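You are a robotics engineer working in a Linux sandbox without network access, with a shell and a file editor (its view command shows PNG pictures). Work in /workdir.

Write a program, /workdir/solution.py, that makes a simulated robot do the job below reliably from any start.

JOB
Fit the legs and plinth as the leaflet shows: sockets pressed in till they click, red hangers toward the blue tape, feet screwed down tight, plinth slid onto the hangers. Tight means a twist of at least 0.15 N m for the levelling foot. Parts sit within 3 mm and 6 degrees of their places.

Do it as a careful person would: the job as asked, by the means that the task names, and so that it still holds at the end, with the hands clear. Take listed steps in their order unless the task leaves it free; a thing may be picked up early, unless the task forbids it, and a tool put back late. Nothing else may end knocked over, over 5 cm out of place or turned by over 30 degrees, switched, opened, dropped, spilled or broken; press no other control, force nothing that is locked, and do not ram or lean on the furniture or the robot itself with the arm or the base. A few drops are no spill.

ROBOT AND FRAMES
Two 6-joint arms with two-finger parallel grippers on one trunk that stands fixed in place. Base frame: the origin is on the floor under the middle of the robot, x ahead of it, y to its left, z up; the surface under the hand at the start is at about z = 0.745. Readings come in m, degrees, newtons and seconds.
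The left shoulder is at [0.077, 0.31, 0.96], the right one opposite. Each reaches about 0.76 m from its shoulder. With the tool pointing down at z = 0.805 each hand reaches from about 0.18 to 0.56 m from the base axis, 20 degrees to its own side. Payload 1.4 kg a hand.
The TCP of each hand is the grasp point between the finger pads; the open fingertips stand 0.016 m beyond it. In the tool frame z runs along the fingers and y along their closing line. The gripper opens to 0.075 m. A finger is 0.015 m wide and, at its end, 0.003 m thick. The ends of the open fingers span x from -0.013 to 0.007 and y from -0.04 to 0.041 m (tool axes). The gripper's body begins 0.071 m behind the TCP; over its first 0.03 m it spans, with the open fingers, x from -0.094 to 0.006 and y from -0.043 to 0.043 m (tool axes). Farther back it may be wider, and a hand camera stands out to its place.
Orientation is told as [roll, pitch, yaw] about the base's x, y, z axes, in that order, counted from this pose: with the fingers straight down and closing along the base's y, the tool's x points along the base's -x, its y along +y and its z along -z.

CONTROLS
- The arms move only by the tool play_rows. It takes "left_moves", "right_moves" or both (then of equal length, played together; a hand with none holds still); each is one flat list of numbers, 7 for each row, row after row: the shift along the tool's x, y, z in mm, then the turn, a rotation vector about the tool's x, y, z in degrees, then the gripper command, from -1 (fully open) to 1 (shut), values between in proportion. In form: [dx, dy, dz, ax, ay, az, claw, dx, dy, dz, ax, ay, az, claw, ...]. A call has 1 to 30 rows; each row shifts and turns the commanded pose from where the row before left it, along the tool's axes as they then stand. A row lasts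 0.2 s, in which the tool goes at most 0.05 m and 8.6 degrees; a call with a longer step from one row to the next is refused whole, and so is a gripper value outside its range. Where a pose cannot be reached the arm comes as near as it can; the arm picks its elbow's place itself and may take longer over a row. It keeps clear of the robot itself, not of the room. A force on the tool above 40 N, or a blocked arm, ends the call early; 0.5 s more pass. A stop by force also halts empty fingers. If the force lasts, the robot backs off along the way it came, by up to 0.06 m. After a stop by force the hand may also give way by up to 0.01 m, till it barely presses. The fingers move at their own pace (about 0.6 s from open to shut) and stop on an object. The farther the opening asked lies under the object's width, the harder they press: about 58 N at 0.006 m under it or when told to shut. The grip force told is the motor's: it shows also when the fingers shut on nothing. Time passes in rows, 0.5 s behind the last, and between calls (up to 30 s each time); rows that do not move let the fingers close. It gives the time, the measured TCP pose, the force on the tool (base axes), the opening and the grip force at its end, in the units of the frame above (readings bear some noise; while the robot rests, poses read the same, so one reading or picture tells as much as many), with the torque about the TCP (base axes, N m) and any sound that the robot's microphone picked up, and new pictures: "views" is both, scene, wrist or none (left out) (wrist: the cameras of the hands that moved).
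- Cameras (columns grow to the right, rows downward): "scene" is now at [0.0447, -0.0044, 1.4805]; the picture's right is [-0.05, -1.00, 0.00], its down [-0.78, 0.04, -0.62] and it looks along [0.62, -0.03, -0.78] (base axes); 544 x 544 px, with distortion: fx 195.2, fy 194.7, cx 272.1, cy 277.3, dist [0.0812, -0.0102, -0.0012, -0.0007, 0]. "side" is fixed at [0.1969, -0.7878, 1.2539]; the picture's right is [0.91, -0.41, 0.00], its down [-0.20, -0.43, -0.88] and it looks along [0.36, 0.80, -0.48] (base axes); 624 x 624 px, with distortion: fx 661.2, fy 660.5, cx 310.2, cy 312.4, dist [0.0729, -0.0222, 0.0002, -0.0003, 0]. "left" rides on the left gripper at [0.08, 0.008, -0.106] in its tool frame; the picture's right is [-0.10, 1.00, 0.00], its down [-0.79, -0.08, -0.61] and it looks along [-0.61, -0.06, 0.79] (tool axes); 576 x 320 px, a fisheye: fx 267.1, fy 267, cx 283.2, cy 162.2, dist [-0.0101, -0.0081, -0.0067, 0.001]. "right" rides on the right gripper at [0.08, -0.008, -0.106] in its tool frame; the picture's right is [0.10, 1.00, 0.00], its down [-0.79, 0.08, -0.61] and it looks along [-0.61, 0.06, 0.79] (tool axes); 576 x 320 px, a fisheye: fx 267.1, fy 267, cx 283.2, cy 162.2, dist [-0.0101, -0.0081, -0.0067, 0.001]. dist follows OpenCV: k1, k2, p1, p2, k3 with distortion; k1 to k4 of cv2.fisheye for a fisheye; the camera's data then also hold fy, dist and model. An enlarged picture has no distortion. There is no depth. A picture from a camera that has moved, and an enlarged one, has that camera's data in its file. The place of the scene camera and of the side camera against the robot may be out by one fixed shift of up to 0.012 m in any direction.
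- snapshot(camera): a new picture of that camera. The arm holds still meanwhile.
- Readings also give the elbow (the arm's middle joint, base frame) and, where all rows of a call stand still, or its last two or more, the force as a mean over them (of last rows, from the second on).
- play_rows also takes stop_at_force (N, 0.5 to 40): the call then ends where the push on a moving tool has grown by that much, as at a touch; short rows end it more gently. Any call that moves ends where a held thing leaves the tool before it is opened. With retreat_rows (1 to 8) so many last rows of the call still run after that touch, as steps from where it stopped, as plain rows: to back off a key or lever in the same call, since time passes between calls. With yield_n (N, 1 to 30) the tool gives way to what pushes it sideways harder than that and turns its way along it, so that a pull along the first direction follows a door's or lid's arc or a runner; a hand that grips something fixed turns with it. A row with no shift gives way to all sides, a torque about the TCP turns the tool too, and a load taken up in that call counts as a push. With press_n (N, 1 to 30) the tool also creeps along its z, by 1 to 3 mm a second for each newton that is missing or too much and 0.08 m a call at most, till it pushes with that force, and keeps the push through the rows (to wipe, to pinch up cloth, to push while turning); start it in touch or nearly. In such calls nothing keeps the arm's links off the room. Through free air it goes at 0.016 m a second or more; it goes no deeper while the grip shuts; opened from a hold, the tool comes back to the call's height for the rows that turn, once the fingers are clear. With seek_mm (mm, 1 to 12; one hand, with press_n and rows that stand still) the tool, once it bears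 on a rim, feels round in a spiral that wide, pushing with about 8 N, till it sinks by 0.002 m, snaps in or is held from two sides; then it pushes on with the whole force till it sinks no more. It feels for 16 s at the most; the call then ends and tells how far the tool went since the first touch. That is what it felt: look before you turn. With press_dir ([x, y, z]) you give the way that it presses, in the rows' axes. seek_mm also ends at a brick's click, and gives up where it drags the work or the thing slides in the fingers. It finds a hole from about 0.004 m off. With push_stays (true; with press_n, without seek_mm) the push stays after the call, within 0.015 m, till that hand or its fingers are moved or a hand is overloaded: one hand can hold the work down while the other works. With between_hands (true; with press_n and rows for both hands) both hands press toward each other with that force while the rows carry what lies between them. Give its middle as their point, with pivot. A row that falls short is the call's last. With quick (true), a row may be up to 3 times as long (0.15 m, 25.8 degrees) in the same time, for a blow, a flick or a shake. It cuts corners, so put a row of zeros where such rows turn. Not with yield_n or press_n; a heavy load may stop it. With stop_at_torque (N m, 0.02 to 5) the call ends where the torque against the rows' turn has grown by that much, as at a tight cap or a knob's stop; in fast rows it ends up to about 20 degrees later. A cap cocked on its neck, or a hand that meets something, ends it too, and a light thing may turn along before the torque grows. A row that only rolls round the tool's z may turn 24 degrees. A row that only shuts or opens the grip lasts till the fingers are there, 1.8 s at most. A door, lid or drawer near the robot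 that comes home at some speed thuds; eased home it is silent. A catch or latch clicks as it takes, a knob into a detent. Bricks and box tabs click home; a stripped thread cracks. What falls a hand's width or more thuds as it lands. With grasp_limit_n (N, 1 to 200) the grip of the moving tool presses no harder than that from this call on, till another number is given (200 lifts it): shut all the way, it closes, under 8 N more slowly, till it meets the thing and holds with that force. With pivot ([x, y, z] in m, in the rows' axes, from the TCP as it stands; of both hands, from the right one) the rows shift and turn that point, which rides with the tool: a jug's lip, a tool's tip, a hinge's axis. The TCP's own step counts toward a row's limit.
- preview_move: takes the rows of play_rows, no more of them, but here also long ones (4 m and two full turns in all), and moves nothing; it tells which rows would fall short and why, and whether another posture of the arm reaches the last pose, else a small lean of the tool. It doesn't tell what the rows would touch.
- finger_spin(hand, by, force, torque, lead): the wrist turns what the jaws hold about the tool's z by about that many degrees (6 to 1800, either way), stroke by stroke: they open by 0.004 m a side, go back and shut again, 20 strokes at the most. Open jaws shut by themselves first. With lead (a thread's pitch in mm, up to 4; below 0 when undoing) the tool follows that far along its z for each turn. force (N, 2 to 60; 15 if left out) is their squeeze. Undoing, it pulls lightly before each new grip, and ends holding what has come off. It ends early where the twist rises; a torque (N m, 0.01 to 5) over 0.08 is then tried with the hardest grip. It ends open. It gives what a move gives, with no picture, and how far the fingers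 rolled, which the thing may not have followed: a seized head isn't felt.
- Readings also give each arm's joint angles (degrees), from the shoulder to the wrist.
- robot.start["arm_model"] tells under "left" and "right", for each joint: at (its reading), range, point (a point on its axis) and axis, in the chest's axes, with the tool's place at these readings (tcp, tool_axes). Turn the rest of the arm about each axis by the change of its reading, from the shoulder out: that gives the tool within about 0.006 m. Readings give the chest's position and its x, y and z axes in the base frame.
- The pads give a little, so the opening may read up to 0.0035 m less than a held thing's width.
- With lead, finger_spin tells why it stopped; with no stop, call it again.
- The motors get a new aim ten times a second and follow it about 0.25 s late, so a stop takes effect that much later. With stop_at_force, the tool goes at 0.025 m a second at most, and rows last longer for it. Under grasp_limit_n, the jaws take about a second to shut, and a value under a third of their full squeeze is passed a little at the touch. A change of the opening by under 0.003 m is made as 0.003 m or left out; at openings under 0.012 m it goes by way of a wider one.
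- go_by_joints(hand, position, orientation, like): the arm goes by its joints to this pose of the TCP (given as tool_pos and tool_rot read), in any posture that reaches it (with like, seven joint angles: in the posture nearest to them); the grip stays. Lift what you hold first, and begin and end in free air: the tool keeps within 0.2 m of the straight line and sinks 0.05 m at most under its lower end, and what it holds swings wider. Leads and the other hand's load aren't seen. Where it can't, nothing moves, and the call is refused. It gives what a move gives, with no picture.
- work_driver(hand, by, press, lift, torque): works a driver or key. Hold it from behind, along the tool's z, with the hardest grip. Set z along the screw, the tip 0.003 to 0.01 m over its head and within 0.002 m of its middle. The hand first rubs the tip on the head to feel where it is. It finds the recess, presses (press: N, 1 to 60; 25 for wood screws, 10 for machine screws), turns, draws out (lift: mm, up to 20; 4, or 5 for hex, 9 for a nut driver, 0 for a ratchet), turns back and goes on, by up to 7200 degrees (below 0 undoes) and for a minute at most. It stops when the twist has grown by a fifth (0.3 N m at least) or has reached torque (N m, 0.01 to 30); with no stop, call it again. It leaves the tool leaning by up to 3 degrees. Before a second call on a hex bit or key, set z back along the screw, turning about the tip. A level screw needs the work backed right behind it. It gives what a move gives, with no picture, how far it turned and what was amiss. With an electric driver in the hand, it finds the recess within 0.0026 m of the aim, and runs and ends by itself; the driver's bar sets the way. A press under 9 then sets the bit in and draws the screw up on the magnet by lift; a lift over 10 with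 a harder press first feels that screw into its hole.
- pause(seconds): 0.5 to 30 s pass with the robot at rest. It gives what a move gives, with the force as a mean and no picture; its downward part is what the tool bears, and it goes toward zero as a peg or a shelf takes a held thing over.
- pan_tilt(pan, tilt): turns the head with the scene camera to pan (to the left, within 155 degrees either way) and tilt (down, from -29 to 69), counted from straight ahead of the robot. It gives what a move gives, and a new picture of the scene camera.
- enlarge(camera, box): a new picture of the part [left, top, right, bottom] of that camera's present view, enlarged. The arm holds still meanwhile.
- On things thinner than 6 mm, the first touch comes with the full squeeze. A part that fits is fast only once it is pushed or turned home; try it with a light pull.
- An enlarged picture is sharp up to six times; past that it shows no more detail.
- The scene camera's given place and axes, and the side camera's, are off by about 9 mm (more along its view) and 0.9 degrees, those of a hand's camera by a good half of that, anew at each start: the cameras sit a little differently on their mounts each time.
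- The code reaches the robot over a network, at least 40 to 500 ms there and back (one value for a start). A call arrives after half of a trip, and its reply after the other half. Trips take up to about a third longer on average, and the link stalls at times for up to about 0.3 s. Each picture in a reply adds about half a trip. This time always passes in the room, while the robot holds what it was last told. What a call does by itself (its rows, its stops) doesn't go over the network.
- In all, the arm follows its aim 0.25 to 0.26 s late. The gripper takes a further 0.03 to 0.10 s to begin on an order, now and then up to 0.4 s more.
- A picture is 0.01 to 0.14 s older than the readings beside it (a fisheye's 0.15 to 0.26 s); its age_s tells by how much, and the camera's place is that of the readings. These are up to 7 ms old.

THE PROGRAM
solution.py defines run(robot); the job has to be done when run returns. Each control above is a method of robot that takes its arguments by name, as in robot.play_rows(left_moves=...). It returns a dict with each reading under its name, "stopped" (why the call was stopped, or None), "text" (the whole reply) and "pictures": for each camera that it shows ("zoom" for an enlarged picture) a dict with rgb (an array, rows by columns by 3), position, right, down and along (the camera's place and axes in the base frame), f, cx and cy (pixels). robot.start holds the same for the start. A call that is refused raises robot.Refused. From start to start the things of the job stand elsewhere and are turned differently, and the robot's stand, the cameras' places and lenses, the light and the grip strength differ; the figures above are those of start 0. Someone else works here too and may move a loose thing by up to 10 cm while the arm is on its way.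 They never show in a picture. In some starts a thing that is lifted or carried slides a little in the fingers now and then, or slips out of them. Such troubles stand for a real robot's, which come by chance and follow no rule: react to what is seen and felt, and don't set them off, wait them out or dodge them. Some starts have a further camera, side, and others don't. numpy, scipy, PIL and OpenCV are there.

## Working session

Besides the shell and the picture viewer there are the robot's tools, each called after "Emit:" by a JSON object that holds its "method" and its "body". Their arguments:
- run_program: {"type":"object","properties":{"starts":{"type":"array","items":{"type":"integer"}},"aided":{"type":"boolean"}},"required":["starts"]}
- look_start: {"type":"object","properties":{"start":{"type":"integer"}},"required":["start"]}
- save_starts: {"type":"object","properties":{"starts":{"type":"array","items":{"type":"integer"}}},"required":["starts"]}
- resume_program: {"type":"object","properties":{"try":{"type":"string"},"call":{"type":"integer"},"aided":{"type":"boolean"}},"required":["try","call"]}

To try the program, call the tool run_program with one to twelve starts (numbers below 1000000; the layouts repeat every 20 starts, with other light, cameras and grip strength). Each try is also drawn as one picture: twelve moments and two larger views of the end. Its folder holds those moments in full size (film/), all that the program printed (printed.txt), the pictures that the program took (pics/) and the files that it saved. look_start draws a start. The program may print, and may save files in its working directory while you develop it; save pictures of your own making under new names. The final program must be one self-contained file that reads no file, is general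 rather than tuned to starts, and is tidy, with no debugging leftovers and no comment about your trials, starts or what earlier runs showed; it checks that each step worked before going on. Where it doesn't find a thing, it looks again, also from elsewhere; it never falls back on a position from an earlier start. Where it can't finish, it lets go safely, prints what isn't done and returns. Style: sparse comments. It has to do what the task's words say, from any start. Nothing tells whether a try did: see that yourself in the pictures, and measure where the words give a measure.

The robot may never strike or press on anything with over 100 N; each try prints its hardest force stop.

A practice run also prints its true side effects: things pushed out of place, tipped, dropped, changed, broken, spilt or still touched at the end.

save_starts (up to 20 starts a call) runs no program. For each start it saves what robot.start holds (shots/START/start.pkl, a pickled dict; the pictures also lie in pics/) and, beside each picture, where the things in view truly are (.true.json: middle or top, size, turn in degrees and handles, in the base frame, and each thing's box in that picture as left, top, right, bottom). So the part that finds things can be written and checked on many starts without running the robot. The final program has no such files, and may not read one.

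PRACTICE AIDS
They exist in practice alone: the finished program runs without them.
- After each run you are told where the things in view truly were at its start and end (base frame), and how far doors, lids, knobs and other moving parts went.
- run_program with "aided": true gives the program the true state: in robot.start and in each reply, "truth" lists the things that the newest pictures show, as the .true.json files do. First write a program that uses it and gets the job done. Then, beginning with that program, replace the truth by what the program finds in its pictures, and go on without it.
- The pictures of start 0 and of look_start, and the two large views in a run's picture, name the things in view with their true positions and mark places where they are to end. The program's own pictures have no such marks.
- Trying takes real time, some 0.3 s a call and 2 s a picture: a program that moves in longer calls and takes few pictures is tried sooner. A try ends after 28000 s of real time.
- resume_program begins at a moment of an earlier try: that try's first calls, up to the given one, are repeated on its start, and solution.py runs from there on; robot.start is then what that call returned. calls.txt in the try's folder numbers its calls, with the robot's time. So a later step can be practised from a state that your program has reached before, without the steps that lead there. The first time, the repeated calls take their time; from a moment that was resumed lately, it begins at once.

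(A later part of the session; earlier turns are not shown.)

```bash
cd /workdir && cat src/i_job.py
```

```text
# ---------------------------------------------------------------- the job

# To start a part by one corner: that corner's distance from the axis and height (mm), the tilt, how far it is set in (mm),
# and the force that holds it down.
CORNERS = {SOCKET: (24, -10, 7, 2.2, 4.5), POST: (18.4, 0, 10, 6, 3), HANGER: (18.8, 0, 10, -5, 3)}
PITCH, FOOT_WIDTH = 3 * MM, 42.4 * MM
# The twist that makes a foot tight, and the greater one that is ordered, as the joints' friction takes its share (N m).
TIGHT, TWIST = 0.15, 0.55


def hooked(T):
    """Whether the plinth, at T in its seat's axes, has both clips round their hangers and not in front of them."""
    return np.abs(apply(T, [[0.085, 0, 0.035], [-0.085, 0, 0.035]])[:, 1]).max() < 4.2 * MM


class Job(Hands):
    def see_board(self, views, thing):
        """Finds the floor in a wide and a close view, leaving out of it a part whose pose is in doubt."""
        scene, B = self.scene, self.scene.board.T
        shape, blockers = scene.assembly(thing), self.blockers(scene.loose)
        if thing and thing is not self.held:
            blockers.append(thing.blocker(2.5 * MM))
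        best, above = Fit(B), blockers + [part.blocker(1.5 * MM) for part in scene.fitted]
        for prior in (spread(3, 0.8, self.arm.pose, B), spread([12, 12, 3], [0.8, 0.8, 3]), spread([45, 45, 3], [0.8, 0.8, 10])):
            found = fit(shape, hunt(shape, B, views[0], prior, blockers).T, views, spread(3, 0.8), blockers, reaches=(3, 2, 2))
            best = max(best, found, key=lambda f: f.merit)
            bare = fit(BOARD.shape, best.T, views[:1], spread(0.01, 0.01), above, reaches=(2,))
            if bare.good(0.85, 40):
                break
        dbg(f"floor {bare.support:.2f}", views[0], shape, B, best, blockers)  #DBG
        if not (best.good(0.7) or bare.good(0.8, 40)):
            raise Trouble("the floor is not where it was")
        scene.move_board(best.T)
        return best.T

    def see_fitted(self, view, B, place):
        """Fits the part at a place; it may have sunk to its seat, and lean a little."""
        others = [(p.kind.shape.solids, B @ p.at, 0.3 * MM) for p in self.scene.places if p.thing and p is not place]
        blockers = self.blockers(self.scene.loose) + others + [(BOARD.shape.solids, B, -1 * MM)]
        kind, seat = place.kind, B @ place.T
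        prior = spread([1.2, 1.2, 2.5 + 0.4 * place.height / MM], 2)
        found = hunt(kind.shape, raised(seat, place.height * 0.7), view, prior, blockers)
        dbg("fitted " + kind.name, view, kind.shape, seat, found, blockers)  #DBG
        return found

    def look_at(self, place):
        """Looks at a place and measures the held part anew. Returns the floor's pose as the hand sees it, and the close view."""
        seat = self.scene.board.T @ place.T
        axis = seat[:3, 3] + UP * np.array([[BOARD_Z - seat[2, 3]], [TOUCH[place.kind]]])
        parts = [around(apply(seat, place.kind.shape.corners), 0.015)] + ([self.held_corners()] if self.held else [])
        views = [self.arm.look(np.concatenate([around(axis, margin)] + parts)) for margin in (0.13, 0.045)]
        if self.held:
            self.in_hand(views[1])
        return self.see_board(views, place.thing), views[1]

    def approach(self, place):
        """Brings the held part over its place. Returns the seat's pose on the floor, which follows a post that leans."""
        arm, kind = self.arm, place.kind
        for _ in range(3):
            aimed = self.scene.board.T @ place.T @ WAITING[kind] @ inv(self.H)
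            self.travel(aimed if kind is PLINTH else lifted(arm, aimed))
            B, view = self.look_at(place)
            seated = B @ place.T @ inv(self.H)
            room = self.plan.bulk(self.held).room(seated, hand_balls(arm.hand, arm.width, arm.width))
            free = min(freedom(arm, seated), freedom(arm, seated, UP * TOUCH[kind]))
            if free < 0 or room < -5 * MM or angle(seated[:3, 2], -UP) > 72:
                raise Trouble(f"the {kind.name} does not lie in the fingers as it should")
            change = offset(aimed, B @ place.T @ WAITING[kind] @ inv(self.H))
            if size(change[:3]) < 8 * MM and size(change[3:]) < 0.12:
                break
        if place.base is None or place.base.kind is not POST:
            return place.T
        found, foot = self.see_fitted(view, B, place.base), B @ place.base.T
        if found.count > 40 and found.support < 0.5:
            raise Trouble("the post is not in its place")
        if not found.good() or size(off_axis(POST, found.T, foot, view)[:2]) > 4 * MM:
            return place.T
        top = apply(found.T, UP * 0.078)
        ray = top - view.T[:3, 3]
        x, y, _ = apply(inv(foot), top + ray * (apply(foot, UP * 0.078)[2] - top[2]) / ray[2])
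        log("  post's top", x / MM, y / MM)  #DBG
        return shift(*np.clip([x, y], -2 * MM, 2 * MM)) @ place.T

    def poise(self, place, on_floor, start):
        """Brings the held part by sight to `start` in the seat's axes, and returns the seat's pose."""
        seat = self.scene.board.T @ on_floor
        self.glide(raised(seat @ start, 6 * MM) @ inv(self.H), 8 * MM)
        for _ in range(2):
            self.glide(seat @ start @ inv(self.H), 4 * MM)
            self.arm.settle(seat @ start @ inv(self.H), 1 * MM, 2)
            seat = self.look_at(place)[0] @ on_floor
            miss = offset(self.arm.pose @ self.H, seat @ start)
            log("  poised", mmdeg(miss))  #DBG
            if size(miss[:3]) > 15 * MM:
                raise Trouble(f"the {place.kind.name} or the floor has moved")
            if size(miss[:3]) < 3.5 * MM:
                break
        self.arm.settle(seat @ start @ inv(self.H), 0.8 * MM, 2)
        return seat

    def bearing(self, share=0.5):
        """Returns what makes an order from a pose of the held part and a force on a point of it."""
        arm, H = self.arm, self.H
        bias = offset(arm.read, arm.ordered) * share
        return lambda T, force, at=(0, 0, 0): arm.pushing(nudged(arm.aim(T @ inv(H)), bias), force, apply(H, at))

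    def height(self, seat):
        return (inv(seat) @ self.arm.pose @ self.H)[2, 3]

    def start_by_corner(self, place, on_floor, attempt):
        """Dips one corner in with the part tilted, draws it against the sides, and sets the part upright."""
        kind = place.kind
        radius, low, tilt, inset, weight = CORNERS[kind]

        def at(d, degrees, share, depth):
            corner, R = (d * radius + UP * low) * MM, turn(np.cross(UP, d) * math.radians(degrees))
            return pose(R, corner - d * inset * share * MM + UP * (TOUCH[kind] - depth * MM)) @ pose(None, -corner)

        ways = [unit([x, y, 0]) for x, y in square(2)]
        tools = np.array([self.scene.board.T @ on_floor @ at(d, tilt, 1, -4) @ inv(self.H) for d in ways])
        room = self.plan.bulk(self.held).room(tools, hand_balls(self.arm.hand, self.arm.width, self.arm.width))
        cost = strain(self.arm, tools) + crowding(room + 2 * MM)
        d = ways[np.argsort(cost)[attempt % max(1, np.sum(cost < cost.min() + 8))]]
        seat = self.poise(place, on_floor, at(d, tilt, 1, -4))
        bear, corner, down = self.bearing(), (d * radius + UP * low) * MM, -UP * weight
        side = seat[:3, :3] @ d * np.sign(inset) * 2.8
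        sway = np.cross(UP, side) * (0.45 if kind is SOCKET else 0)
        rows = [bear(seat @ at(d, tilt, 1, depth), down * t, corner)
                for depth, t in ((-2, 0), (0, 0.2), (1.5, 0.6), (2, 1), (2, 1))]
        rows += [bear(seat @ at(d, tilt, 1 - t, 2), down + side * t + sway * s, corner)
                 for t, s in zip(np.minimum(np.arange(1, 13) / 8, 1), np.tile([1, 1, -1, -1], 3))]
        rows += [bear(seat @ at(d, degrees, 0, 2), down - UP + side, corner) for degrees in np.linspace(tilt, -1, 10)]
        rows += [bear(seat @ at(d, 0, 0, 2 + i * 0.4) @ rot("z", 1.2 * math.sin(i * 1.3)), down - UP + side * t, corner * t)
                 for i, t in enumerate(np.linspace(1, 0, 15))]
        self.go(rows)
        log("  corner", seat[:3, :3] @ d, cost, "lean", angle(self.arm.pose[:3, 2], -UP), "depth", (TOUCH[kind] - self.height(seat)) / MM, mmdeg(offset(seat, self.arm.pose @ self.H)))  #DBG
        return seat, bear, self.height(seat) < TOUCH[kind] - 6.5 * MM or self.seen_in(place, on_floor, 2.3 * MM)

    def start_foot(self, place, on_floor, attempt):
        """Stirs the stem round on the post. It is in when pushes from all sides no longer shift it."""
        seat = self.poise(place, on_floor, shift(z=TOUCH[FOOT] + 4 * MM))
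        bear, touch, tips = self.bearing(), raised(seat, TOUCH[FOOT] - 2 * MM), []
        rows = [bear(raised(touch, z * MM), -UP * force) for z, force in ((4, 0), (2, 0.5), (0, 1.5), (0, 3), (0, 3))]
        rows += [bear(touch, np.array([math.cos(a) * force, math.sin(a) * force, -3]))
                 for a, force in zip(np.arange(24) * 0.8 + attempt, np.linspace(0.8, 2.6, 24))]
        self.go(rows + [bear(touch, -UP * 3)])
        log("  stirred", (TOUCH[FOOT] - self.height(seat)) / MM, mmdeg(offset(seat, self.arm.pose @ self.H)))  #DBG
        for x, y in ((1, 0), (-1, 0), (0, 1), (0, -1)):
            self.go([bear(touch, np.array([x * force, y * force, -1.5])) for force in (0, 1, 2, 3, 3)])
            tips.append((self.arm.pose @ self.H)[:2, 3])
        self.go([bear(touch, -UP * 2)] * 2)
        log("  side test", np.ptp(tips, axis=0) / MM, (TOUCH[FOOT] - self.height(seat)) / MM)  #DBG
        travel = np.ptp(tips, axis=0).max()
        return seat, bear, travel < 7.5 * MM or travel < 12 * MM and self.seen_in(place, on_floor, 0.8 * MM)

    def start_plinth(self, place, on_floor, attempt):
        """Lays the plinth against the hangers, and slides it to and fro on them till the clips drop on."""
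        def at(x, y, depth):
            return shift(x * MM, y * MM, TOUCH[PLINTH] - depth * MM)

        seat = self.poise(place, on_floor, at(0, 2, -5))
        bear, against, middle = self.bearing(1), -seat[:3, 1] * 1.5, (0, 0, 30 * MM)
        rows = [bear(seat @ at(0, 2 - 3.5 * t, -5 + 2 * t), against * t, middle) for t in (0.25, 0.5, 0.75, 1, 1)]
        rows += [bear(seat @ at(0, -1.5, depth), against - UP * force, middle)
                 for depth, force in ((-1, 0.5), (1, 1.5), (3, 2.5), (4, 3), (5, 3))]
        self.go(rows)
        for span in (4, 8, 12):
            log("  plinth", (TOUCH[PLINTH] - self.height(seat)) / MM, mmdeg(offset(seat, self.arm.pose @ self.H)))  #DBG
            if self.height(seat) < TOUCH[PLINTH] - 6 * MM:
                break
            self.go([bear(seat @ at(span * math.sin(a) * (-1)**attempt, -1, 5) @ rot("y", 0.7 * math.sin(3 * a)),
                          against * math.cos(a / 2)**2 - UP * 3, middle) for a in np.linspace(0, 2 * math.pi, 25)])
        return seat, bear, self.seen_in(place, on_floor, 5.5 * MM)

    def seen_in(self, place, on_floor, depth):
        """Whether the held part is seen on the seat's axis, and by `depth` lower than where it first touches."""
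        T = inv(self.look_at(place)[0] @ on_floor) @ self.arm.pose @ self.H
        log("  in?", T[0, 3] / MM, T[1, 3] / MM, (TOUCH[place.kind] - T[2, 3]) / MM, yaw_of(T))  #DBG
        return T[2, 3] < TOUCH[place.kind] - depth and (hooked(T) if place.kind is PLINTH else size(T[:2, 3]) < 3.5 * MM)

    def draw_out(self, place, on_floor, bear):
        """Lifts the held part a little after a miss. Returns whether it has come free."""
        T = self.arm.pose @ self.H
        self.go([bear(raised(T, z) @ rot("z", math.sin(i * 1.3)), UP * 0) for i, z in enumerate(np.linspace(0, 11 * MM, 8))]
                + [bear(raised(T, 11 * MM), UP * 0)])
        return place.kind is not SOCKET or not self.seen_in(place, on_floor, 0.5 * MM)

    def slide_home(self, seat, bear, force):
        """Works the part down to its seat with small wriggles."""
        spin = 0.3 if self.held.kind is PLINTH else 1.0
        heights = np.r_[np.arange(self.height(seat), -2 * MM, -2.5 * MM), [-2 * MM] * 6]
        wriggled = [raised(seat, z) @ rot("z", spin * math.sin(i * 1.3)) @ rot("xy"[i // 4 % 2], 0.6 * math.sin(i * 1.57))
                    for i, z in enumerate(heights)]
        self.go([bear(T, -UP * force) for T in wriggled + [seat]])
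        log("  slid", mmdeg(offset(seat, self.arm.pose @ self.H)))  #DBG

    def press_home(self, seat, bear):
        """Presses harder and harder till the socket clicks. Returns whether it did."""
        arm, last = self.arm, 4
        arm.heard = ""
        for force in (14, 22, 30, 38):
            stop = arm.play([bear(seat, -UP * f) for f in np.linspace(last, force, 4)] + [bear(seat, -UP * force)] * 2)
            log("  press", force, mmdeg(offset(seat, arm.pose @ self.H)), arm.force, stop, arm.heard)  #DBG
            if "snap" in arm.heard or stop:
                break
            last = force
        arm.play(line(arm.ordered, bear(seat, -UP * 2), 10 * MM, 3))
        return "snap" in arm.heard

    def first_turn(self, seat, bear):
        """Turns a foot as far as the hand can go round, so that its thread holds."""
        start = raised(seat, self.height(seat))
        turns = [start @ rot("z", -degrees) for degrees in range(0, 150, 6)]
        tools = np.array(turns) @ inv(self.H)
        room = self.plan.bulk(self.held).room(tools, hand_balls(self.arm.hand, self.arm.width, self.arm.width + PLAY))
        count = max(1, np.cumprod((room > 3 * MM) & (freedom(self.arm, tools) > 5)).sum())
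        self.go([bear(T, -UP * 3) for T in turns[:count]])
        log("  first turn", count * 6, mmdeg(offset(seat, self.arm.pose @ self.H)))  #DBG

    def fit_held(self, place):
        kind, thing = place.kind, self.held
        start = {FOOT: self.start_foot, PLINTH: self.start_plinth}.get(kind, self.start_by_corner)
        on_floor = self.approach(place)
        place.tries = max(1, place.tries)
        for attempt in range(6):
            seat, bear, started = start(place, on_floor, attempt)
            if started or not self.draw_out(place, on_floor, bear):
                break
        else:
            raise Trouble(f"the {kind.name} does not go in")
        self.scene.loose.remove(thing)
        place.fill(thing, self.height(seat))
        self.push_home(place, seat, bear)

    def push_home(self, place, seat, bear):
        thing, clicked = place.thing, False
        if place.kind is SOCKET:
            clicked = self.press_home(seat, bear)
        elif place.kind is FOOT:
            self.first_turn(seat, bear)
        else:
            self.slide_home(seat, bear, 2 + 2 * min(place.tries, 4))
        place.fill(thing, 0 if clicked else self.height(seat))
        place.done = clicked
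        thing.T = self.scene.board.T @ place.at
        self.open(thing, self.held_width + 1 * MM)
        self.inspect(place, clicked)

    def inspect(self, place, clicked):
        """Looks at a part that has been let go at its place, and notes whether it is home."""
        kind, felt = place.kind, place.height
        B, view = self.look_at(place)
        found = self.see_fitted(view, B, place)
        miss, lean = off_axis(kind, found.T, B @ place.T, view), angle(found.T[:3, 2], B[:3, 2])
        log("  inspect", kind.name, miss / MM, "lean", lean, "felt", felt / MM, clicked)  #DBG
        if not found.good(0.55, 20) or not (hooked(inv(B @ place.T) @ found.T) if kind is PLINTH else size(miss[:2]) < 5 * MM):
            raise Trouble(f"the {kind.name} is not seen in its place")
        if kind is SOCKET:
            place.done = miss[2] < (3.5 * MM if clicked else 1 * MM * (place.tries > 1))
        elif kind is not FOOT:
            place.done = min(miss[2], (miss[2] + felt) / 2) < (1.5 + 0.7 * place.tries) * MM and lean < 5
        place.fill(place.thing, 0 if place.done else miss[2])
        self.scene.move_board(B)

    def regrip(self, move):
        """Takes hold of a part that is at its place. Returns the floor's pose as the hand sees it."""
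        place = move.thing.place
        for _ in range(2):
            before = move.thing.T
            self.hover(move)
            B, view = self.look_at(place)
            if size(offset(before, move.thing.T)[:3]) < 8 * MM:
                break
        found = self.see_fitted(view, B, place)
        miss = off_axis(place.kind, found.T, B @ place.T, view)
        if not found.good(0.55, 20) or size(miss[:2]) > 8 * MM:
            raise Trouble(f"the {place.kind.name} is not seen in its place")
        middle = place.kind.shape.middle
        move.thing.T = moved(found.T, apply(B @ place.T, middle) + miss - apply(found.T, middle))
        self.take(move)
        return B

    def finish(self, place):
        """Pushes again on a part that is at its place but not home, or starts it anew if it is not really in."""
        thing = place.thing
        place.tries += 1
        move = self.plan.hold_for(thing, fitting=True)
        if move.cost == np.inf:
            raise Trouble(f"the {place.kind.name} cannot be gripped where it is")
        seat = self.regrip(move) @ place.T
        bear = self.bearing(0)
        if (self.height(seat) > TOUCH[place.kind] - 2 * MM or place.tries % 4 == 0) and self.draw_out(place, place.T, bear):
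            place.clear()
            self.scene.loose.append(thing)
            self.glide(raised(seat, TOUCH[place.kind] + 10 * MM) @ inv(self.H), 4 * MM)
            self.fit_held(place)
        else:
            self.push_home(place, seat, bear)

    def twist(self, more):
        """Twists the held foot while pressing on it, so that the floor stays put. Returns the degrees by which it gives."""
        arm, before = self.arm, self.arm.read
        arm.play(line(arm.ordered, arm.pushing(before, -UP * 10 * more, self.H[:3, 3], -UP * TWIST * more), 12 * MM, 2))
        log("    harder" if more > 1 else "    twist", -math.degrees(offset(before, arm.read)[5]), arm.reply[arm.hand + "_ft_torque"], arm.force, arm.width / MM)  #DBG
        return -math.degrees(offset(before, arm.read)[5])

    def holds_twist(self):
        """Whether the held foot comes to a stand, and then bears well over the twist that makes it tight."""
        self.twist(1)
        if all(self.twist(1) >= 0.6 for _ in range(8)):
            return False
        for _ in range(4):
            self.twist(1.35)
            if self.arm.torque > 3 * TIGHT:
                break
        return self.arm.torque > 2 * TIGHT

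    def wind(self, T, span, near):
        """Turns the held foot through one stroke, slowly when it is near its seat. Returns the turn and whether it is tight."""
        arm, start, tight = self.arm, self.arm.read, False

        def order(degrees, force):
            return arm.pushing(arm.aim(T @ rot("z", -degrees) @ inv(self.H)), -UP * force, self.H[:3, 3])

        if near:
            self.go([order(0, force) for force in (2, 4, 6, 8)])
        stop = arm.play([order(s, 8 if near else 2) for s in np.linspace(0, span, 1 + math.ceil(span / (3 if near else 8)))[1:]],
                        stop_at_torque=0.15 if near else 0.25)
        log("  wound", -math.degrees(offset(start, arm.read)[5]), span, near, stop, arm.reply[arm.hand + "_ft_torque"], arm.width / MM)  #DBG
        if stop and arm.width > FOOT_WIDTH - 6 * MM:
            arm.grip(0, grasp_limit_n=200)
            tight = self.holds_twist()
        return -math.degrees(offset(start, arm.read)[5]), tight

    def screw(self, place):
        """Turns a foot down stroke by stroke till it is seen on its seat and holds against the twist."""
        foot, gaps, sunk, tight, near, before = place.thing, [], 0.0, False, False, None
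        arm, G, span = self.plan.stroke(foot)
        if not span:
            raise Trouble("the foot cannot be turned where it is")
        foot.T = planned = pose(None, foot.T[:3, 3])
        self.hover(Move(0, arm, foot, G=G, width=FOOT_WIDTH))
        self.H = inv(G)
        for _ in range(10 + 1500 // span):
            B, view = self.look_at(place)
            found = self.see_fitted(view, B, place)
            miss = off_axis(FOOT, found.T, B @ place.T, view)
            if not found.good(0.5, 20) or size(miss[:2]) > 6 * MM:
                raise Trouble("the foot is not on its post")
            gaps.append(miss[2] + sunk)
            gap = np.median(gaps[-5:]) - sunk
            dragged = near and wrap(yaw_of(before) - yaw_of(B)) > 8
            log("  stroke: gap", gap / MM, miss / MM, "yaw", yaw_of(B), B[:2, 3], tight, dragged)  #DBG
            place.done = (tight or dragged) and min(gap, miss[2]) < 1.5 * MM
            place.fill(foot, 0 if place.done else gap)
            T, before = pose(None, (B @ place.at)[:3, 3] + miss * [1, 1, 0]), B
            if place.done or size((T - planned)[:2, 3]) > 12 * MM:
                break
            self.go([arm.aim(T @ rot("z", -s) @ G) for s in np.arange(max(0, -math.degrees(offset(T @ G, arm.pose)[5])), 4, -8)])
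            self.glide(T @ G, 10 * MM)
            arm.settle(T @ G, 1.5 * MM, 2)
            near = gap - PITCH * span / 360 < 1 * MM
            arm.grip(0, grasp_limit_n=200 if near else 25)
            if abs(arm.width - FOOT_WIDTH) > 4 * MM:
                raise Trouble("the foot is not in the fingers")
            turned, tight = self.wind(T, span, near)
            sunk += PITCH * turned / 360
            arm.play(line(arm.ordered, arm.read, 10 * MM))
            arm.grip(FOOT_WIDTH + PLAY, grasp_limit_n=200)
        self.scene.move_board(self.scene.board.T)
        self.open(foot, FOOT_WIDTH)

    def carry_out(self, move, place=None):
        log("MOVE", move.arm.hand, move.thing.kind.name, move.cost, move.last, move.start[:3, 3], move.goal[:3, 3], angle((move.start @ move.G)[:3, 2], -UP), angle((move.goal @ move.G)[:3, 2], -UP))  #DBG
        if self.fetch(move):
            if move.last:
                self.fit_held(place)
            else:
                self.put_down(move.goal)

    def shift_board(self):
        """Draws the floor by a fitted part to where the rest of the work is within easy reach, if it is not now."""
        scene, plan = self.scene, self.plan
        for B in plan.better_board():
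            move = cheapest(plan.hold_for(thing, B) for thing in scene.fitted if thing.place.done and thing.kind in (SOCKET, POST))
            way = line(scene.board.T, B, 20 * MM)
            blocking = {thing for T in [scene.board.T] + way for thing in plan.intruders(BOARD, T, 12 * MM)}
            clearing = [plan.out_of_the_way(thing, *way) for thing in blocking]
            if max(m.cost for m in [move] + clearing) >= GRAZING:
                continue
            if clearing:
                self.carry_out(cheapest(clearing))
                return True
            log("DRAG", move.arm.hand, mmdeg(offset(scene.board.T, B)))  #DBG
            arm, start = move.arm, scene.board.T
            self.regrip(move)
            if size(offset(start, scene.board.T)[:3]) < 10 * MM:
                grasped = inv(scene.board.T) @ arm.pose
                self.go([arm.aim(T @ grasped) for T in line(scene.board.T, B, 5 * MM, 1.5)])
                arm.settle(B @ grasped, 4 * MM, 2)
                scene.move_board(arm.pose @ inv(grasped))
                log("  dragged", mmdeg(offset(B, scene.board.T)), arm.force)  #DBG
            self.open(move.thing, move.width)
            self.survey()
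            return True
        return False

    def next_place(self):
        """Near sockets go in first, so that the floor can be drawn by them; of the other parts the far ones."""
        for kind in PARTS:
            todo = [place for place in self.scene.places if place.kind is kind and not place.done]
            if todo:
                return min(todo, key=lambda p: (self.scene.board.T @ p.T)[0, 3] * (1 if kind is SOCKET else -1) - bool(p.thing))
        return None

    def step(self, place, begun):
        """Does one thing toward filling the place. Returns the part that it has begun with, if any."""
        if (not place.thing or place.tries > 1) and sum(p.done for p in self.scene.places) >= 2 and self.shift_board():
            return None
        if place.thing:
            return self.screw(place) if place.kind is FOOT else self.finish(place)
        for thing in self.scene.loose:
            if place.kind is PLINTH and on_clips(thing):
                return self.stand_up(thing)
        move = self.plan.towards(place, begun)
        if move.cost == np.inf:
            raise Trouble(f"no {place.kind.name} can be brought to its place")
        self.carry_out(move, place)
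        return move.thing

    def let_go(self):
        """After trouble: leaves the held part where it is safe, and takes the hand away."""
        arm = self.arm
        if self.held and not self.held.place:
            try:
                self.go(line(arm.ordered, arm.read) + line(arm.read, arm.aim(lifted(arm, arm.pose, arm.pose[2, 3] + 0.03)), 8 * MM))
                return self.set_aside()
            except Trouble:
                log("TROUBLE in let_go", traceback.format_exc()[-60:])  #DBG
                if self.held:
                    below = self.scene.grounded(self.held.kind.shape, arm.pose @ self.H)
                    arm.play(line(arm.ordered, arm.aim(below @ inv(self.H)), 8 * MM), stop_at_force=8)
        if arm:
            arm.play(line(arm.ordered, arm.read, 10 * MM))
            self.held = None
            arm.grip(arm.width + PLAY if arm.claw > 0.9 else arm.width, grasp_limit_n=200)
            arm.play(line(arm.ordered, arm.aim(lifted(arm, backed(arm.pose, 0.05))), 10 * MM))

    def prepare(self, attempt):
        for arm in self.arms:
            self.park(arm)
        if attempt:
            self.robot.pan_tilt(pan=(-1)**attempt * 8, tilt=50)
            self.scene.forget()
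        self.survey()
        before = self.scene.board.T
        learnt = [self.calibrate(arm) for arm in self.arms]
        self.survey()
        if not all(learnt) or size(offset(before, self.scene.board.T) * [1, 1, 1, 0.1, 0.1, 0.1]) > 3 * MM:
            raise Trouble("the hands' cameras do not agree with the head's")

    def work(self):
        prepared, begun, troubles, trouble = False, None, 0, None
        for _ in range(150):
            try:
                if trouble:
                    self.let_go()
                    self.plan.vary(1.5 * (troubles - 1))
                if troubles > 8:
                    break
                if not prepared:
                    self.prepare(troubles)
                    prepared, troubles, trouble = True, 0, None
                    self.look_for(*PARTS)
                if trouble or self.next_place() is None:
                    self.survey()
                place = self.next_place()
                if place is None:
                    return
                if trouble and troubles > 1 and not place.thing:
                    self.look_again(place.kind)
                elif trouble:
                    self.look_for(PLINTH)
                done, trouble = sum(p.done for p in self.scene.places), None
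                begun = self.step(place, begun)
                if sum(p.done for p in self.scene.places) > done:
                    troubles = 0
                    self.plan.vary(0)
            except Exception as error:
                log("TROUBLE", error if isinstance(error, Trouble) else traceback.format_exc())  #DBG
                troubles, trouble = troubles + 1, error
        print("Giving up:", trouble or "no headway")


def run(robot):
    job = Job(robot)
    job.work()
    undone = [place.kind.name for place in job.scene.places if not place.done]
    if undone:
        print("Not done:", ", ".join(f"{undone.count(name)} x {name}" for name in dict.fromkeys(undone)))
```

```bash
cd /workdir && cat src/g_plan.py
```

```text
# ---------------------------------------------------------------- choosing grips and ways

PAD = shift(1.5 * MM, 0, 10 * MM)
PLAY = 13 * MM
FAR_LEANS = np.arange(41, 52, 1.0)
# Where the pads meet each part (mm), the yaw of their closing line, the width there (mm), a cost
# and, if not all will do, the tilts.
CONTACTS = {
    SOCKET: [((0, 0, 13.5), 0, 34.5, 0), ((0, 0, 2), 0, 50, 8)],
    POST: [((0, 0, 48), 0, 26, 0), ((0, 0, 64), 0, 26, 1), ((0, 0, 32), 0, 26, 1), ((0, 0, 15), 0, 26, 2),
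           ((4, 0, 70), 0, 26, 7, *(90 - FAR_LEANS)), ((-4, 0, 8), 0, 26, 7, *(-90 - FAR_LEANS)),
           ((7, 0, 73), 0, 26, 14, *(90 - FAR_LEANS)), ((-7, 0, 5), 0, 26, 14, *(-90 - FAR_LEANS))],
    HANGER: [((0, 0, 12), 90, 34.9, 0), ((0, 0, 12), -90, 34.9, 0), ((0, 7.7, 12), 0, 50.2, 2), ((0, 7.7, 12), 180, 50.2, 2)],
    FOOT: [((0, 0, 22), 0, 42.4, 0)],
    PLINTH: [((x, 8, 72), yaw, 16, abs(x) / 25) for x in (0, 25, -25, 50, -50) for yaw in (0, 180)]
    + [((x, -1.2 - 6 * math.sin(a) - 5.5 * abs(math.cos(a)), 42), 90 * side, 35.5, 16, -side * math.degrees(a))
       for x in (85, -85) for side in (1, -1) for a in np.radians([37.5, 41, 45, 49, 52.5, 60, 75, 90, 105, 120])],
}
MARGINS = {TRAY: 0, BOARD: 0, TRUNK: 0, LEAFLET: 8 * MM}
REGRIP, GRAZING = 7.0, 100.0
SCOOP_TILT, SCOOP_WIDTH = 35, 42 * MM


class Bulk:
    """Things as boxes, to tell how much room they leave."""

    def __init__(self, things, margin=None):
        self.boxes = []
        for thing in things:
            grow = MARGINS.get(thing.kind, 1.5 * MM if thing.place else 3 * MM) if margin is None else margin
            for centre, half, radius in thing.kind.boxes:
                T = thing.T @ pose(None, centre)
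                self.boxes.append((T, half, radius, grow, np.abs(T[:3, :3]) @ (half + [radius, radius, 0]) + grow))

    def gap(self, P, radii=0.0, reach=10 * MM, over=None):
        """The least gap, up to `reach`, that each set of balls leaves. With `over`, all lower than that is left out."""
        flat, radii = P.reshape(-1, 3), np.broadcast_to(radii, P.shape[:-1]).ravel()
        gaps = np.full(len(flat), float(reach)) if over is not None else np.minimum(flat[:, 2] - TABLE_Z - radii, reach)
        for T, half, radius, grow, extent in self.boxes:
            if over is not None and T[2, 3] + extent[2] < over:
                continue
            near = np.nonzero(np.abs(flat[:, 1] - T[1, 3]) < extent[1] + reach + radii)[0]
            near = near[(np.abs(flat[near] - T[:3, 3]) < extent + reach + radii[near, None]).all(1)]
            x, y, z = (np.abs((flat[near] - T[:3, 3]) @ T[:3, :3]) - half).T
            side = np.hypot(np.maximum(x, 0), np.maximum(y, 0)) + np.minimum(np.maximum(x, y), 0) - radius
            apart = np.hypot(np.maximum(side, 0), np.maximum(z, 0)) + np.minimum(np.maximum(side, z), 0)
            gaps[near] = np.minimum(gaps[near], apart - grow - radii[near])
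        return gaps.reshape(P.shape[:-1]).min(-1)

    def room(self, tools, balls, reach=10 * MM):
        """The gap that the hand leaves at each tool pose."""
        tools = np.asarray(tools)
        return self.gap(balls[..., :3] @ np.swapaxes(tools[..., :3, :3], -1, -2) + tools[..., None, :3, 3], balls[..., 3], reach)


def freedom(arm, tools, away=0.0):
    """Roughly the degrees that the arm has left to its nearest limit."""
    tools = np.array(tools)
    tools[..., :3, 3] += away - arm.errors[12:15] * MM
    q = joints(arm.hand, tools) - arm.errors[:6]
    return np.minimum(slack(q), (q[..., 2] - 28) / 1.6)


def strain(arm, tools, away=0.0):
    """The cost of the arm's posture at each tool pose, and a step away from it."""
    free = np.minimum(freedom(arm, tools), freedom(arm, tools, away))
    lean = np.degrees(np.arccos(np.clip(-np.asarray(tools)[..., 2, 2], -1, 1)))
    cost = (lean / 22)**2 + (np.maximum(0, 20 - free) / 7)**2 + 6 * np.maximum(0, 3 - free)
    return np.where((free > 1) & (lean < 72), cost, np.inf)


def crowding(gap):
    return np.where(gap > -2.5 * MM, (np.maximum(0, 8 * MM - gap) / (4 * MM))**2 + GRAZING * (gap < 0.8 * MM), np.inf)


def lifted(arm, T, z=None):
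    """T at the height z, drawn in and leaned as far as the elbow and the wrist demand."""
    T = T if z is None else raised(T, z - T[2, 3])
    for _ in range(15):
        q = joints(arm.hand, T) - arm.errors[:6]
        inward = unit([0.06 - T[0, 3], 0.3 * SIDE[arm.hand] - T[1, 3], 0])
        T = nudged(T, np.r_[inward * 6 * MM * (q[2] < 36), np.cross(UP, inward) * 0.03 * (q[3] > 84)])
    return T


def tipped(degrees):
    """The plinth that lies on its clips, raised by its upper edge: it rocks on the clips, then on its lower edge."""
    return about(rot("x", -min(degrees, 20.4)), (0, -8.3, 22.3)) @ rot("x", -max(0, degrees - 20.4))


def scooping(T, G):
    """Tool poses that bring a fingertip under the edge of the plinth at T and lift it to where the fingers shut at G,
    and those that then stand it up."""
    tilt, edge = max(0, 90 - angle(T[:3, 2], UP)), np.array([0, 0, 0.088])
    flat, shut = T @ inv(tipped(tilt)), tipped(SCOOP_TILT) @ G
    pad = apply(tipped(SCOOP_TILT), edge + [0, (0.016 - SCOOP_WIDTH) / 2, 0])
    lifting = [moved(shut, apply(tipped(degrees), edge) - pad) for degrees in np.arange(tilt, max(25, tilt + 1), 4)]
    raising = [tipped(degrees) @ G for degrees in np.linspace(SCOOP_TILT, 90, 20)]
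    return flat @ np.array([moved(lifting[0], [0, 0, 0.018])] + lifting + [shut]), flat @ np.array(raising)


class Grips:
    """Tool poses in a part's axes, each with the turns that make no difference to the part."""

    def __init__(self, kind, arms, rows=None):
        if rows is None:
            own = Bulk([Thing(kind, shift(z=1))], 0)
            rows = [(shift(*np.array(point) * MM) @ rot("z", yaw) @ rot("y", tilt) @ DOWN @ inv(PAD), width * MM, cost)
                    for point, yaw, width, cost, *some in CONTACTS[kind] for tilt in some or np.arange(-180, 180, 7.5)]
            rows = [r for r in rows if own.room(raised(r[0], 1), hand_balls("left", r[1], r[1] + PLAY)) > 1 * MM]
        self.kind, self.arms = kind, arms
        self.tools = kind.same @ np.array([r[0] for r in rows])[:, None]
        self.widths, self.costs = np.array([r[1:] for r in rows]).T
        self.dislike = np.zeros((len(arms),) + self.tools.shape[:2])
        self.balls = {arm: np.array([hand_balls(arm.hand, w, w + PLAY) for w in self.widths]) for arm in arms}

    def strains(self, arm, T, fitting):
        tools = T @ self.tools
        cost = strain(arm, tools, T[:3, :3] @ WAITING[self.kind][:3, 3] if fitting else UP * 0.03) + self.costs[:, None]
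        if fitting:
            sight = np.degrees(np.arccos(np.clip(0.61 * tools[..., 2, 0] - 0.79 * tools[..., 2, 2], -1, 1)))
            cost = 2 * cost + (np.maximum(0, sight - 55) / 8)**2
        if fitting and self.kind is SOCKET:
            wrist = tools[..., :2, 3] + tools[..., :2, :3] @ [-0.044, 0, -0.22]
            cost += (np.linalg.norm(wrist - T[:2, 3], axis=-1) / 0.05)**2
        if fitting and self.kind is FOOT:
            cost += (8 / np.maximum(np.isfinite(cost).sum(1, keepdims=True), 0.5))**2
        return np.where(cost < 40, cost, np.inf)

    def rate(self, T, bulk, fitting=False):
        """The cost of holding the part at T, by arm, grip and turn."""
        costs = np.array([self.strains(arm, T, fitting) for arm in self.arms]) + self.dislike
        for arm, cost in zip(self.arms, costs):
            grip, spin = np.nonzero(np.isfinite(cost))
            if len(grip):
                cost[grip, spin] += crowding(bulk.room(T @ self.tools[grip, spin], self.balls[arm][grip]))
        return costs


class Move:
    """Take the thing, its pose being counted as `start`, with the tool at G in its axes, and bring it to `goal`."""

    def __init__(self, cost, arm=None, thing=None, start=None, G=None, width=None, goal=None, last=True):
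        self.cost, self.arm, self.thing, self.start = cost, arm, thing, start
        self.G, self.width, self.goal, self.last = G, width, goal, last


def cheapest(moves):
    return min(moves, key=lambda m: m.cost, default=Move(np.inf))


class Planner:
    def __init__(self, scene, arms):
        self.scene, self.arms = scene, arms
        self.grips = {kind: Grips(kind, arms) for kind in PARTS}
        self.dice = np.random.default_rng(0)

    def bulk(self, *without):
        trunk = Thing(TRUNK, shift(*np.mean([arm.errors[12:15] for arm in self.arms], 0) * MM))
        return Bulk([thing for thing in self.scene.things if thing not in without] + [trunk])

    def vary(self, amount):
        """Shuffles the costs of the grips, so that what has just failed is not planned again."""
        for grips in self.grips.values():
            arms, tools, spins = grips.dislike.shape
            grips.dislike = amount * sum(self.dice.random((arms, *shape)) for shape in ((1, 1), (tools, 1), (1, spins)))

    def spots(self, kind, turns, bulk, keep_clear=None, far_too=False):
        """Level, roomy poses to put a part down at, with a cost. With keep_clear, away from the floor and from that."""
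        scene, found = self.scene, []
        grid = [(x, y, 0) for x in np.arange(-0.125, 0.13, 0.03) for y in np.arange(-0.48, 0.481, 0.03)]
        grid = apply(scene.tray.T, [p for p in grid if abs(p[0] - MAT[0]) > 0.15 or abs(p[1] - MAT[1]) > 0.165])
        if keep_clear is None:
            grid = np.r_[grid, apply(scene.board.T, [(x * MM, y * MM, 0) for x in (-20, 0, 20) for y in (-85, -50, -12, 30, 70)])]
        grid[:, 2] = scene.ground(grid)
        tall = bulk.gap(grid[:, None] + UP * 0.025, 0, 0.1, over=0.78)
        x, y, _ = apply(inv(scene.tray.T), grid).T
        brink = 12 * (kind is FOOT) * ((x < -0.1) | (np.abs(y) > 0.43))
        far = [np.hypot(grid[:, 0] - 0.06, grid[:, 1] - 0.3 * SIDE[arm.hand]) for arm in self.arms]
        left, right = (np.maximum(np.abs(d - 0.35) - 0.06, 0) / 0.04 for d in far)
        outer = [np.abs(d - 0.47) / 0.02 for d in far] if far_too else []
        for R in turns:
            R = moved(R, -apply(R, kind.shape.middle))
            R = raised(R, -apply(R, kind.shape.corners)[:, 2].min())
            P = apply(R, kind.shape.points[::5])
            under = np.concatenate([P[P[:, 2] < 6 * MM] * [1, 1, 0] + [x, y, 0] for x, y in square(16 * MM)])
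            step = scene.ground((grid[:, None] + under).reshape(-1, 3)).reshape(len(grid), -1) - grid[:, 2:]
            # The ends of a long part may stand out over lower ground, but not bear on higher.
            fine = ((step == 0) | (step < 0) & (np.linalg.norm(under, axis=1) > 0.085)).all(1)
            for z in set(grid[fine, 2]):
                here = fine & (grid[:, 2] == z)
                fine[here] = bulk.gap(grid[here, None] + P, 0, 12 * MM, over=z + 3 * MM) > 9 * MM
            if keep_clear is not None and fine.any():
                fine[fine] = keep_clear.gap(grid[fine, None] + P, 0, 0.04, over=0) > 0.035
            cost = np.where(fine, (0.1 - tall) / 0.025 + brink, np.inf)
            chosen = set()
            for ease in (left + right, 2 * left, 2 * right):
                first = np.argmin(cost + ease)
                chosen |= {first, np.argmin(cost + ease + 9 * (np.linalg.norm(grid - grid[first], axis=1) < 0.06))}
            chosen |= {np.argmin(cost + ease) for ease in outer}
            found += [(moved(R, grid[i]), cost[i] / 2) for i in sorted(chosen) if fine[i]]
        return found

    def route(self, thing, goals, bulk, fitting, turns=()):
        """The first move of the cheapest way to one of the goals, perhaps by way of putting the thing down."""
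        grips = self.grips[thing.kind]
        start = grips.rate(thing.T, bulk)
        if not goals or not np.isfinite(start).any():
            return Move(np.inf)
        stops = goals + self.spots(thing.kind, turns, bulk, far_too=len(turns) > 12) if turns else goals
        rates = [grips.rate(T, bulk, fitting and i < len(goals)) for i, (T, _) in enumerate(stops)]
        holding, extra = np.array([r.min(-1) for r in rates]), np.array([cost for _, cost in stops])
        ending = np.arange(len(stops)) < len(goals)
        onward = np.where(ending, extra, np.inf)
        for _ in range(3):
            in_hand = (holding + onward[:, None, None]).min(0)
            onward = np.where(ending, extra, (holding + in_hand).min((1, 2)) + extra + REGRIP * (1 + (thing.kind is FOOT)))
        total = start.min(-1) + holding + onward[:, None, None]
        stop, arm, grip = np.unravel_index(total.argmin(), total.shape)
        taken, put = start[arm, grip].argmin(), rates[stop][arm, grip].argmin()
        G = grips.tools[grip, put]
        return Move(total.min(), self.arms[arm], thing, thing.T @ grips.tools[grip, taken] @ inv(G), G, grips.widths[grip],
                    stops[stop][0], ending[stop])

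    def intruders(self, kind, T, margin):
        """The loose things that lie where a thing of this kind is to be."""
        bulk = Bulk([Thing(kind, T)], margin)
        return [thing for thing in self.scene.loose if bulk.gap(apply(thing.T, thing.kind.shape.points), over=0) < 0]

    def out_of_the_way(self, thing, *boards):
        kind, bulk = thing.kind, self.bulk(thing)
        keep_clear = Bulk([Thing(BOARD, T) for T in (self.scene.board.T, *boards)] + [thing], 10 * MM)
        for rests in (kind.rests[:1], kind.steady):
            goals = self.spots(kind, [T for rest in rests for T in kind.lying(rest, 30)], bulk, keep_clear)
            move = self.route(thing, goals, bulk, False)
            if move.cost < GRAZING:
                break
        move.last = False
        return move

    def towards(self, place, begun=None):
        """The next move that brings a part to the place, or clears the way for one."""
        kind, seat = place.kind, self.scene.board.T @ place.T
        things = [thing for thing in self.scene.loose if thing.kind is kind]
        for thing in self.intruders(kind, seat, 6 * MM):
            if thing.kind is not kind or len(things) > 1:
                return self.out_of_the_way(thing)
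        best = cheapest(self.route(thing, [(seat, 0)], self.bulk(thing), True) for thing in things)
        things.sort(key=lambda t: self.grips[kind].rate(t.T, self.bulk(t)).min() + 3 * (t.T[2, 2] < 0.9) - 9 * (t is begun))
        for rests, enough in ((kind.rests[:1], REGRIP + 5), (kind.steady, np.inf)):
            turns = [T for rest in rests for T in kind.lying(rest, 15 if len(kind.same) > 2 and len(rests) == 1 else 30)]
            for thing in things:
                if best.cost < enough:
                    return best
                move = self.route(thing, [(seat, 0)], self.bulk(thing), True, turns)
                best = cheapest([best, move])
                if move.cost < GRAZING:
                    return best
        return best if best.cost < GRAZING or not things else cheapest([best, self.make_room(things, seat)])

    def make_room(self, things, seat):
        """Moves a neighbour that keeps the hand from the parts or from their place."""
        wanted = []
        for T, thing in [(seat, None)] + [(thing.T, thing) for thing in things]:
            def rate(*without):
                return self.grips[things[0].kind].rate(T, self.bulk(thing, *without), thing is None).min()

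            now, alone = min(rate(), 50), rate(*self.scene.loose)
            for other in self.scene.loose:
                apart = size(other.middle - T[:3, 3])
                if other is not thing and apart < 0.22 and alone < now - 3:
                    wanted.append((min(rate(other), 50) - now + 10 * apart, other))
        for _, other in sorted(wanted, key=lambda w: w[0]):
            move = self.out_of_the_way(other)
            if move.cost < GRAZING:
                return move
        return Move(np.inf)

    def hold_for(self, thing, *poses, fitting=False):
        """The best grip on a fitted thing, good also with the floor at each of the given poses."""
        grips = self.grips[thing.kind]
        cost = grips.rate(thing.T, self.bulk(thing), fitting)
        for T in poses:
            cost += [grips.strains(arm, T @ thing.place.at, False) for arm in self.arms]
        arm, grip, spin = np.unravel_index(cost.argmin(), cost.shape)
        return Move(cost.min(), self.arms[arm], thing, thing.T, grips.tools[grip, spin], grips.widths[grip])

    def scoop(self, plinth):
        """The best grip by which to raise the plinth off its clips."""
        bulk, T, moves = self.bulk(plinth), plinth.T, []
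        for arm, x, yaw, tilt in itertools.product(self.arms, np.arange(-3, 4) * 20 * MM, (0, 180), (0, -10, 10, -20, 20)):
            before = apply(T, list(itertools.product((x - 0.02, x + 0.02), [0], (0.088, 0.08, 0.1, 0.11, 0.12))))
            if self.scene.ground(before).max() < before[0, 2] - 5 * MM:
                G = shift(x, 8 * MM, 85 * MM) @ rot("z", yaw) @ rot("y", tilt) @ DOWN @ inv(PAD)
                tools = shift(z=9 * MM) @ np.concatenate(scooping(T, G))
                cost = strain(arm, tools, UP * 0.02) + crowding(bulk.room(tools, hand_balls(arm.hand, 0.016, SCOOP_WIDTH)))
                moves.append(Move(cost.max() + abs(x) / 0.02 + abs(tilt) / 3 + self.dice.random(), arm, plinth, T, G, 0.016))
        return cheapest(moves)

    def better_board(self):
        """Poses of the floor at which the rest of the work is much easier than now, the best first."""
        scene, now = self.scene, self.scene.board.T
        todo = [p for p in scene.places if not p.done and p.kind in (SOCKET, FOOT, PLINTH)]
        legs, plinth = Bulk([Thing(p.kind, now @ p.T) for p in scene.places[:-1]], 1.5 * MM), self.grips[PLINTH]
        seated = now @ scene.places[-1].T @ plinth.tools
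        extra = {PLINTH: np.array([crowding(legs.room(seated, plinth.balls[arm][:, None])) for arm in self.arms])}
        for thing in (thing for thing in scene.loose if thing.kind is PLINTH):
            extra[PLINTH] += np.minimum(plinth.rate(thing.T, Bulk([scene.tray])), 1.5 * REGRIP)

        def effort(B):
            strains = [np.array([self.grips[p.kind].strains(arm, B @ p.T, True) for arm in self.arms]) for p in todo]
            return sum(min(60, (cost + extra.get(p.kind, 0)).min()) * max(1, p.tries) for p, cost in zip(todo, strains))

        present, found = effort(now), []
        fixed, rim = Bulk([scene.tray, scene.leaflet]), BOARD.shape.points[:170] - UP * 0.012
        for dx, dy, yaw in itertools.product(np.arange(-0.1, 0.03, 0.02), np.arange(-0.04, 0.05, 0.02), range(-20, 21, 10)):
            B = moved(now, [dx, dy, 0]) @ rot("z", yaw)
            price = 8 + math.hypot(dx, dy) / 0.03 + abs(yaw) / 8
            on_mat = np.abs(apply(inv(scene.tray.T), B[:3, 3])[:2] - MAT).max() < 0.085
            if on_mat and price + len(todo) < present and fixed.gap(apply(B, rim), over=TRAY_Z + 3 * MM) > 6 * MM:
                found.append((effort(B) + price, B))
        log("  board effort", present, min([cost for cost, _ in found], default=0))  #DBG
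        return [B for cost, B in sorted(found, key=lambda f: f[0])[:12] if cost < present]

    def way(self, arm, start, goal, balls, bulk):
        """Tool poses that lead to the goal clear of everything: up, across by the joints and down, or else a way round."""
        ends = np.array([start, goal])
        room, free = np.minimum(bulk.room(ends, balls), 7 * MM), min(freedom(arm, ends).min() - 2, 0)

        def lack(tools, slope=0.08, most=11 * MM):
            apart = np.linalg.norm(np.array(tools)[:, None, :3, 3] - ends[:, :3, 3], axis=-1)
            wanted = np.minimum((room - 3 * MM + slope * apart).min(1), most)
            return max((wanted - bulk.room(tools, balls, most)).max(), (free - freedom(arm, tools).min()) * 3 * MM, 0)

        ways = []
        for z in np.arange(ends[:, 2, 3].min(), 1.06, 0.02):
            a, b = (lifted(arm, T, z) if z > T[2, 3] + 1e-6 else T for T in ends)
            across = swing(arm.hand, a, b, 6)
            tools = line(start, a, 25 * MM) + across + line(b, goal, 20 * MM)
            ways.append((lack(tools), round(lack([a] + across, 1, 26 * MM), 3), z, tools))
            if not any(ways[-1][:2]):
                break
        short, _, _, tools = min(ways)
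        if short > 2 * MM:
            round_about = self.detour(arm, start, goal, lambda A, B: not lack(swing(arm.hand, A, B, 3)))
            log("  detour", short / MM, len(round_about))  #DBG
            if round_about:
                return [T for A, B in zip(round_about, round_about[1:]) for T in swing(arm.hand, A, B, 3)]
        if short > 9 * MM:
            raise Trouble("there is no clear way for the hand")
        return tools

    def detour(self, arm, start, goal, clear):
        """Poses from start to goal with clear swings between them: two random trees are grown till they meet."""
        trees = [[(joints(arm.hand, T), [T])] for T in (start, goal)]
        a, b = trees[0][0][0], trees[1][0][0]
        for i in range(1500):
            own, other = trees[i % 2], trees[1 - i % 2]
            aim = a + (b - a) * self.dice.random() + self.dice.normal(0, 18, 6)
            q, path = min(own, key=lambda node: size(node[0] - aim))
            q = q + unit(aim - q) * self.dice.uniform(3, 20)
            path = path + [links(arm.hand, q)[6]]
            if clear(*path[-2:]):
                own.append((q, path))
                rest = min(other, key=lambda node: size(node[0] - q))[1]
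                if clear(path[-1], rest[-1]):
                    path = rest + path[::-1] if i % 2 else path + rest[::-1]
                    for k in range(len(path) - 2, 0, -1):
                        if clear(path[k - 1], path[k + 1]):
                            del path[k]
                    return path
        return []

    def stroke(self, foot):
        """The arm, the grip and the span of yaw (degrees) that turn a foot the farthest clockwise in one go."""
        grips, bulk, best = self.grips[FOOT], self.bulk(foot), (0, None, None, 0)
        T = pose(None, foot.T[:3, 3])
        for arm, costs in zip(self.arms, grips.rate(T, bulk)):
            for tools, cost in zip(grips.tools, costs):
                for first in np.nonzero(np.isfinite(cost))[0]:
                    run = cost[first - np.arange(11)]
                    worth = np.arange(11) / (4 + np.maximum.accumulate(run))
                    if worth.max() > best[0]:
                        best = worth.max(), arm, tools[first], 15 * worth.argmax()
        return best[1:]
```

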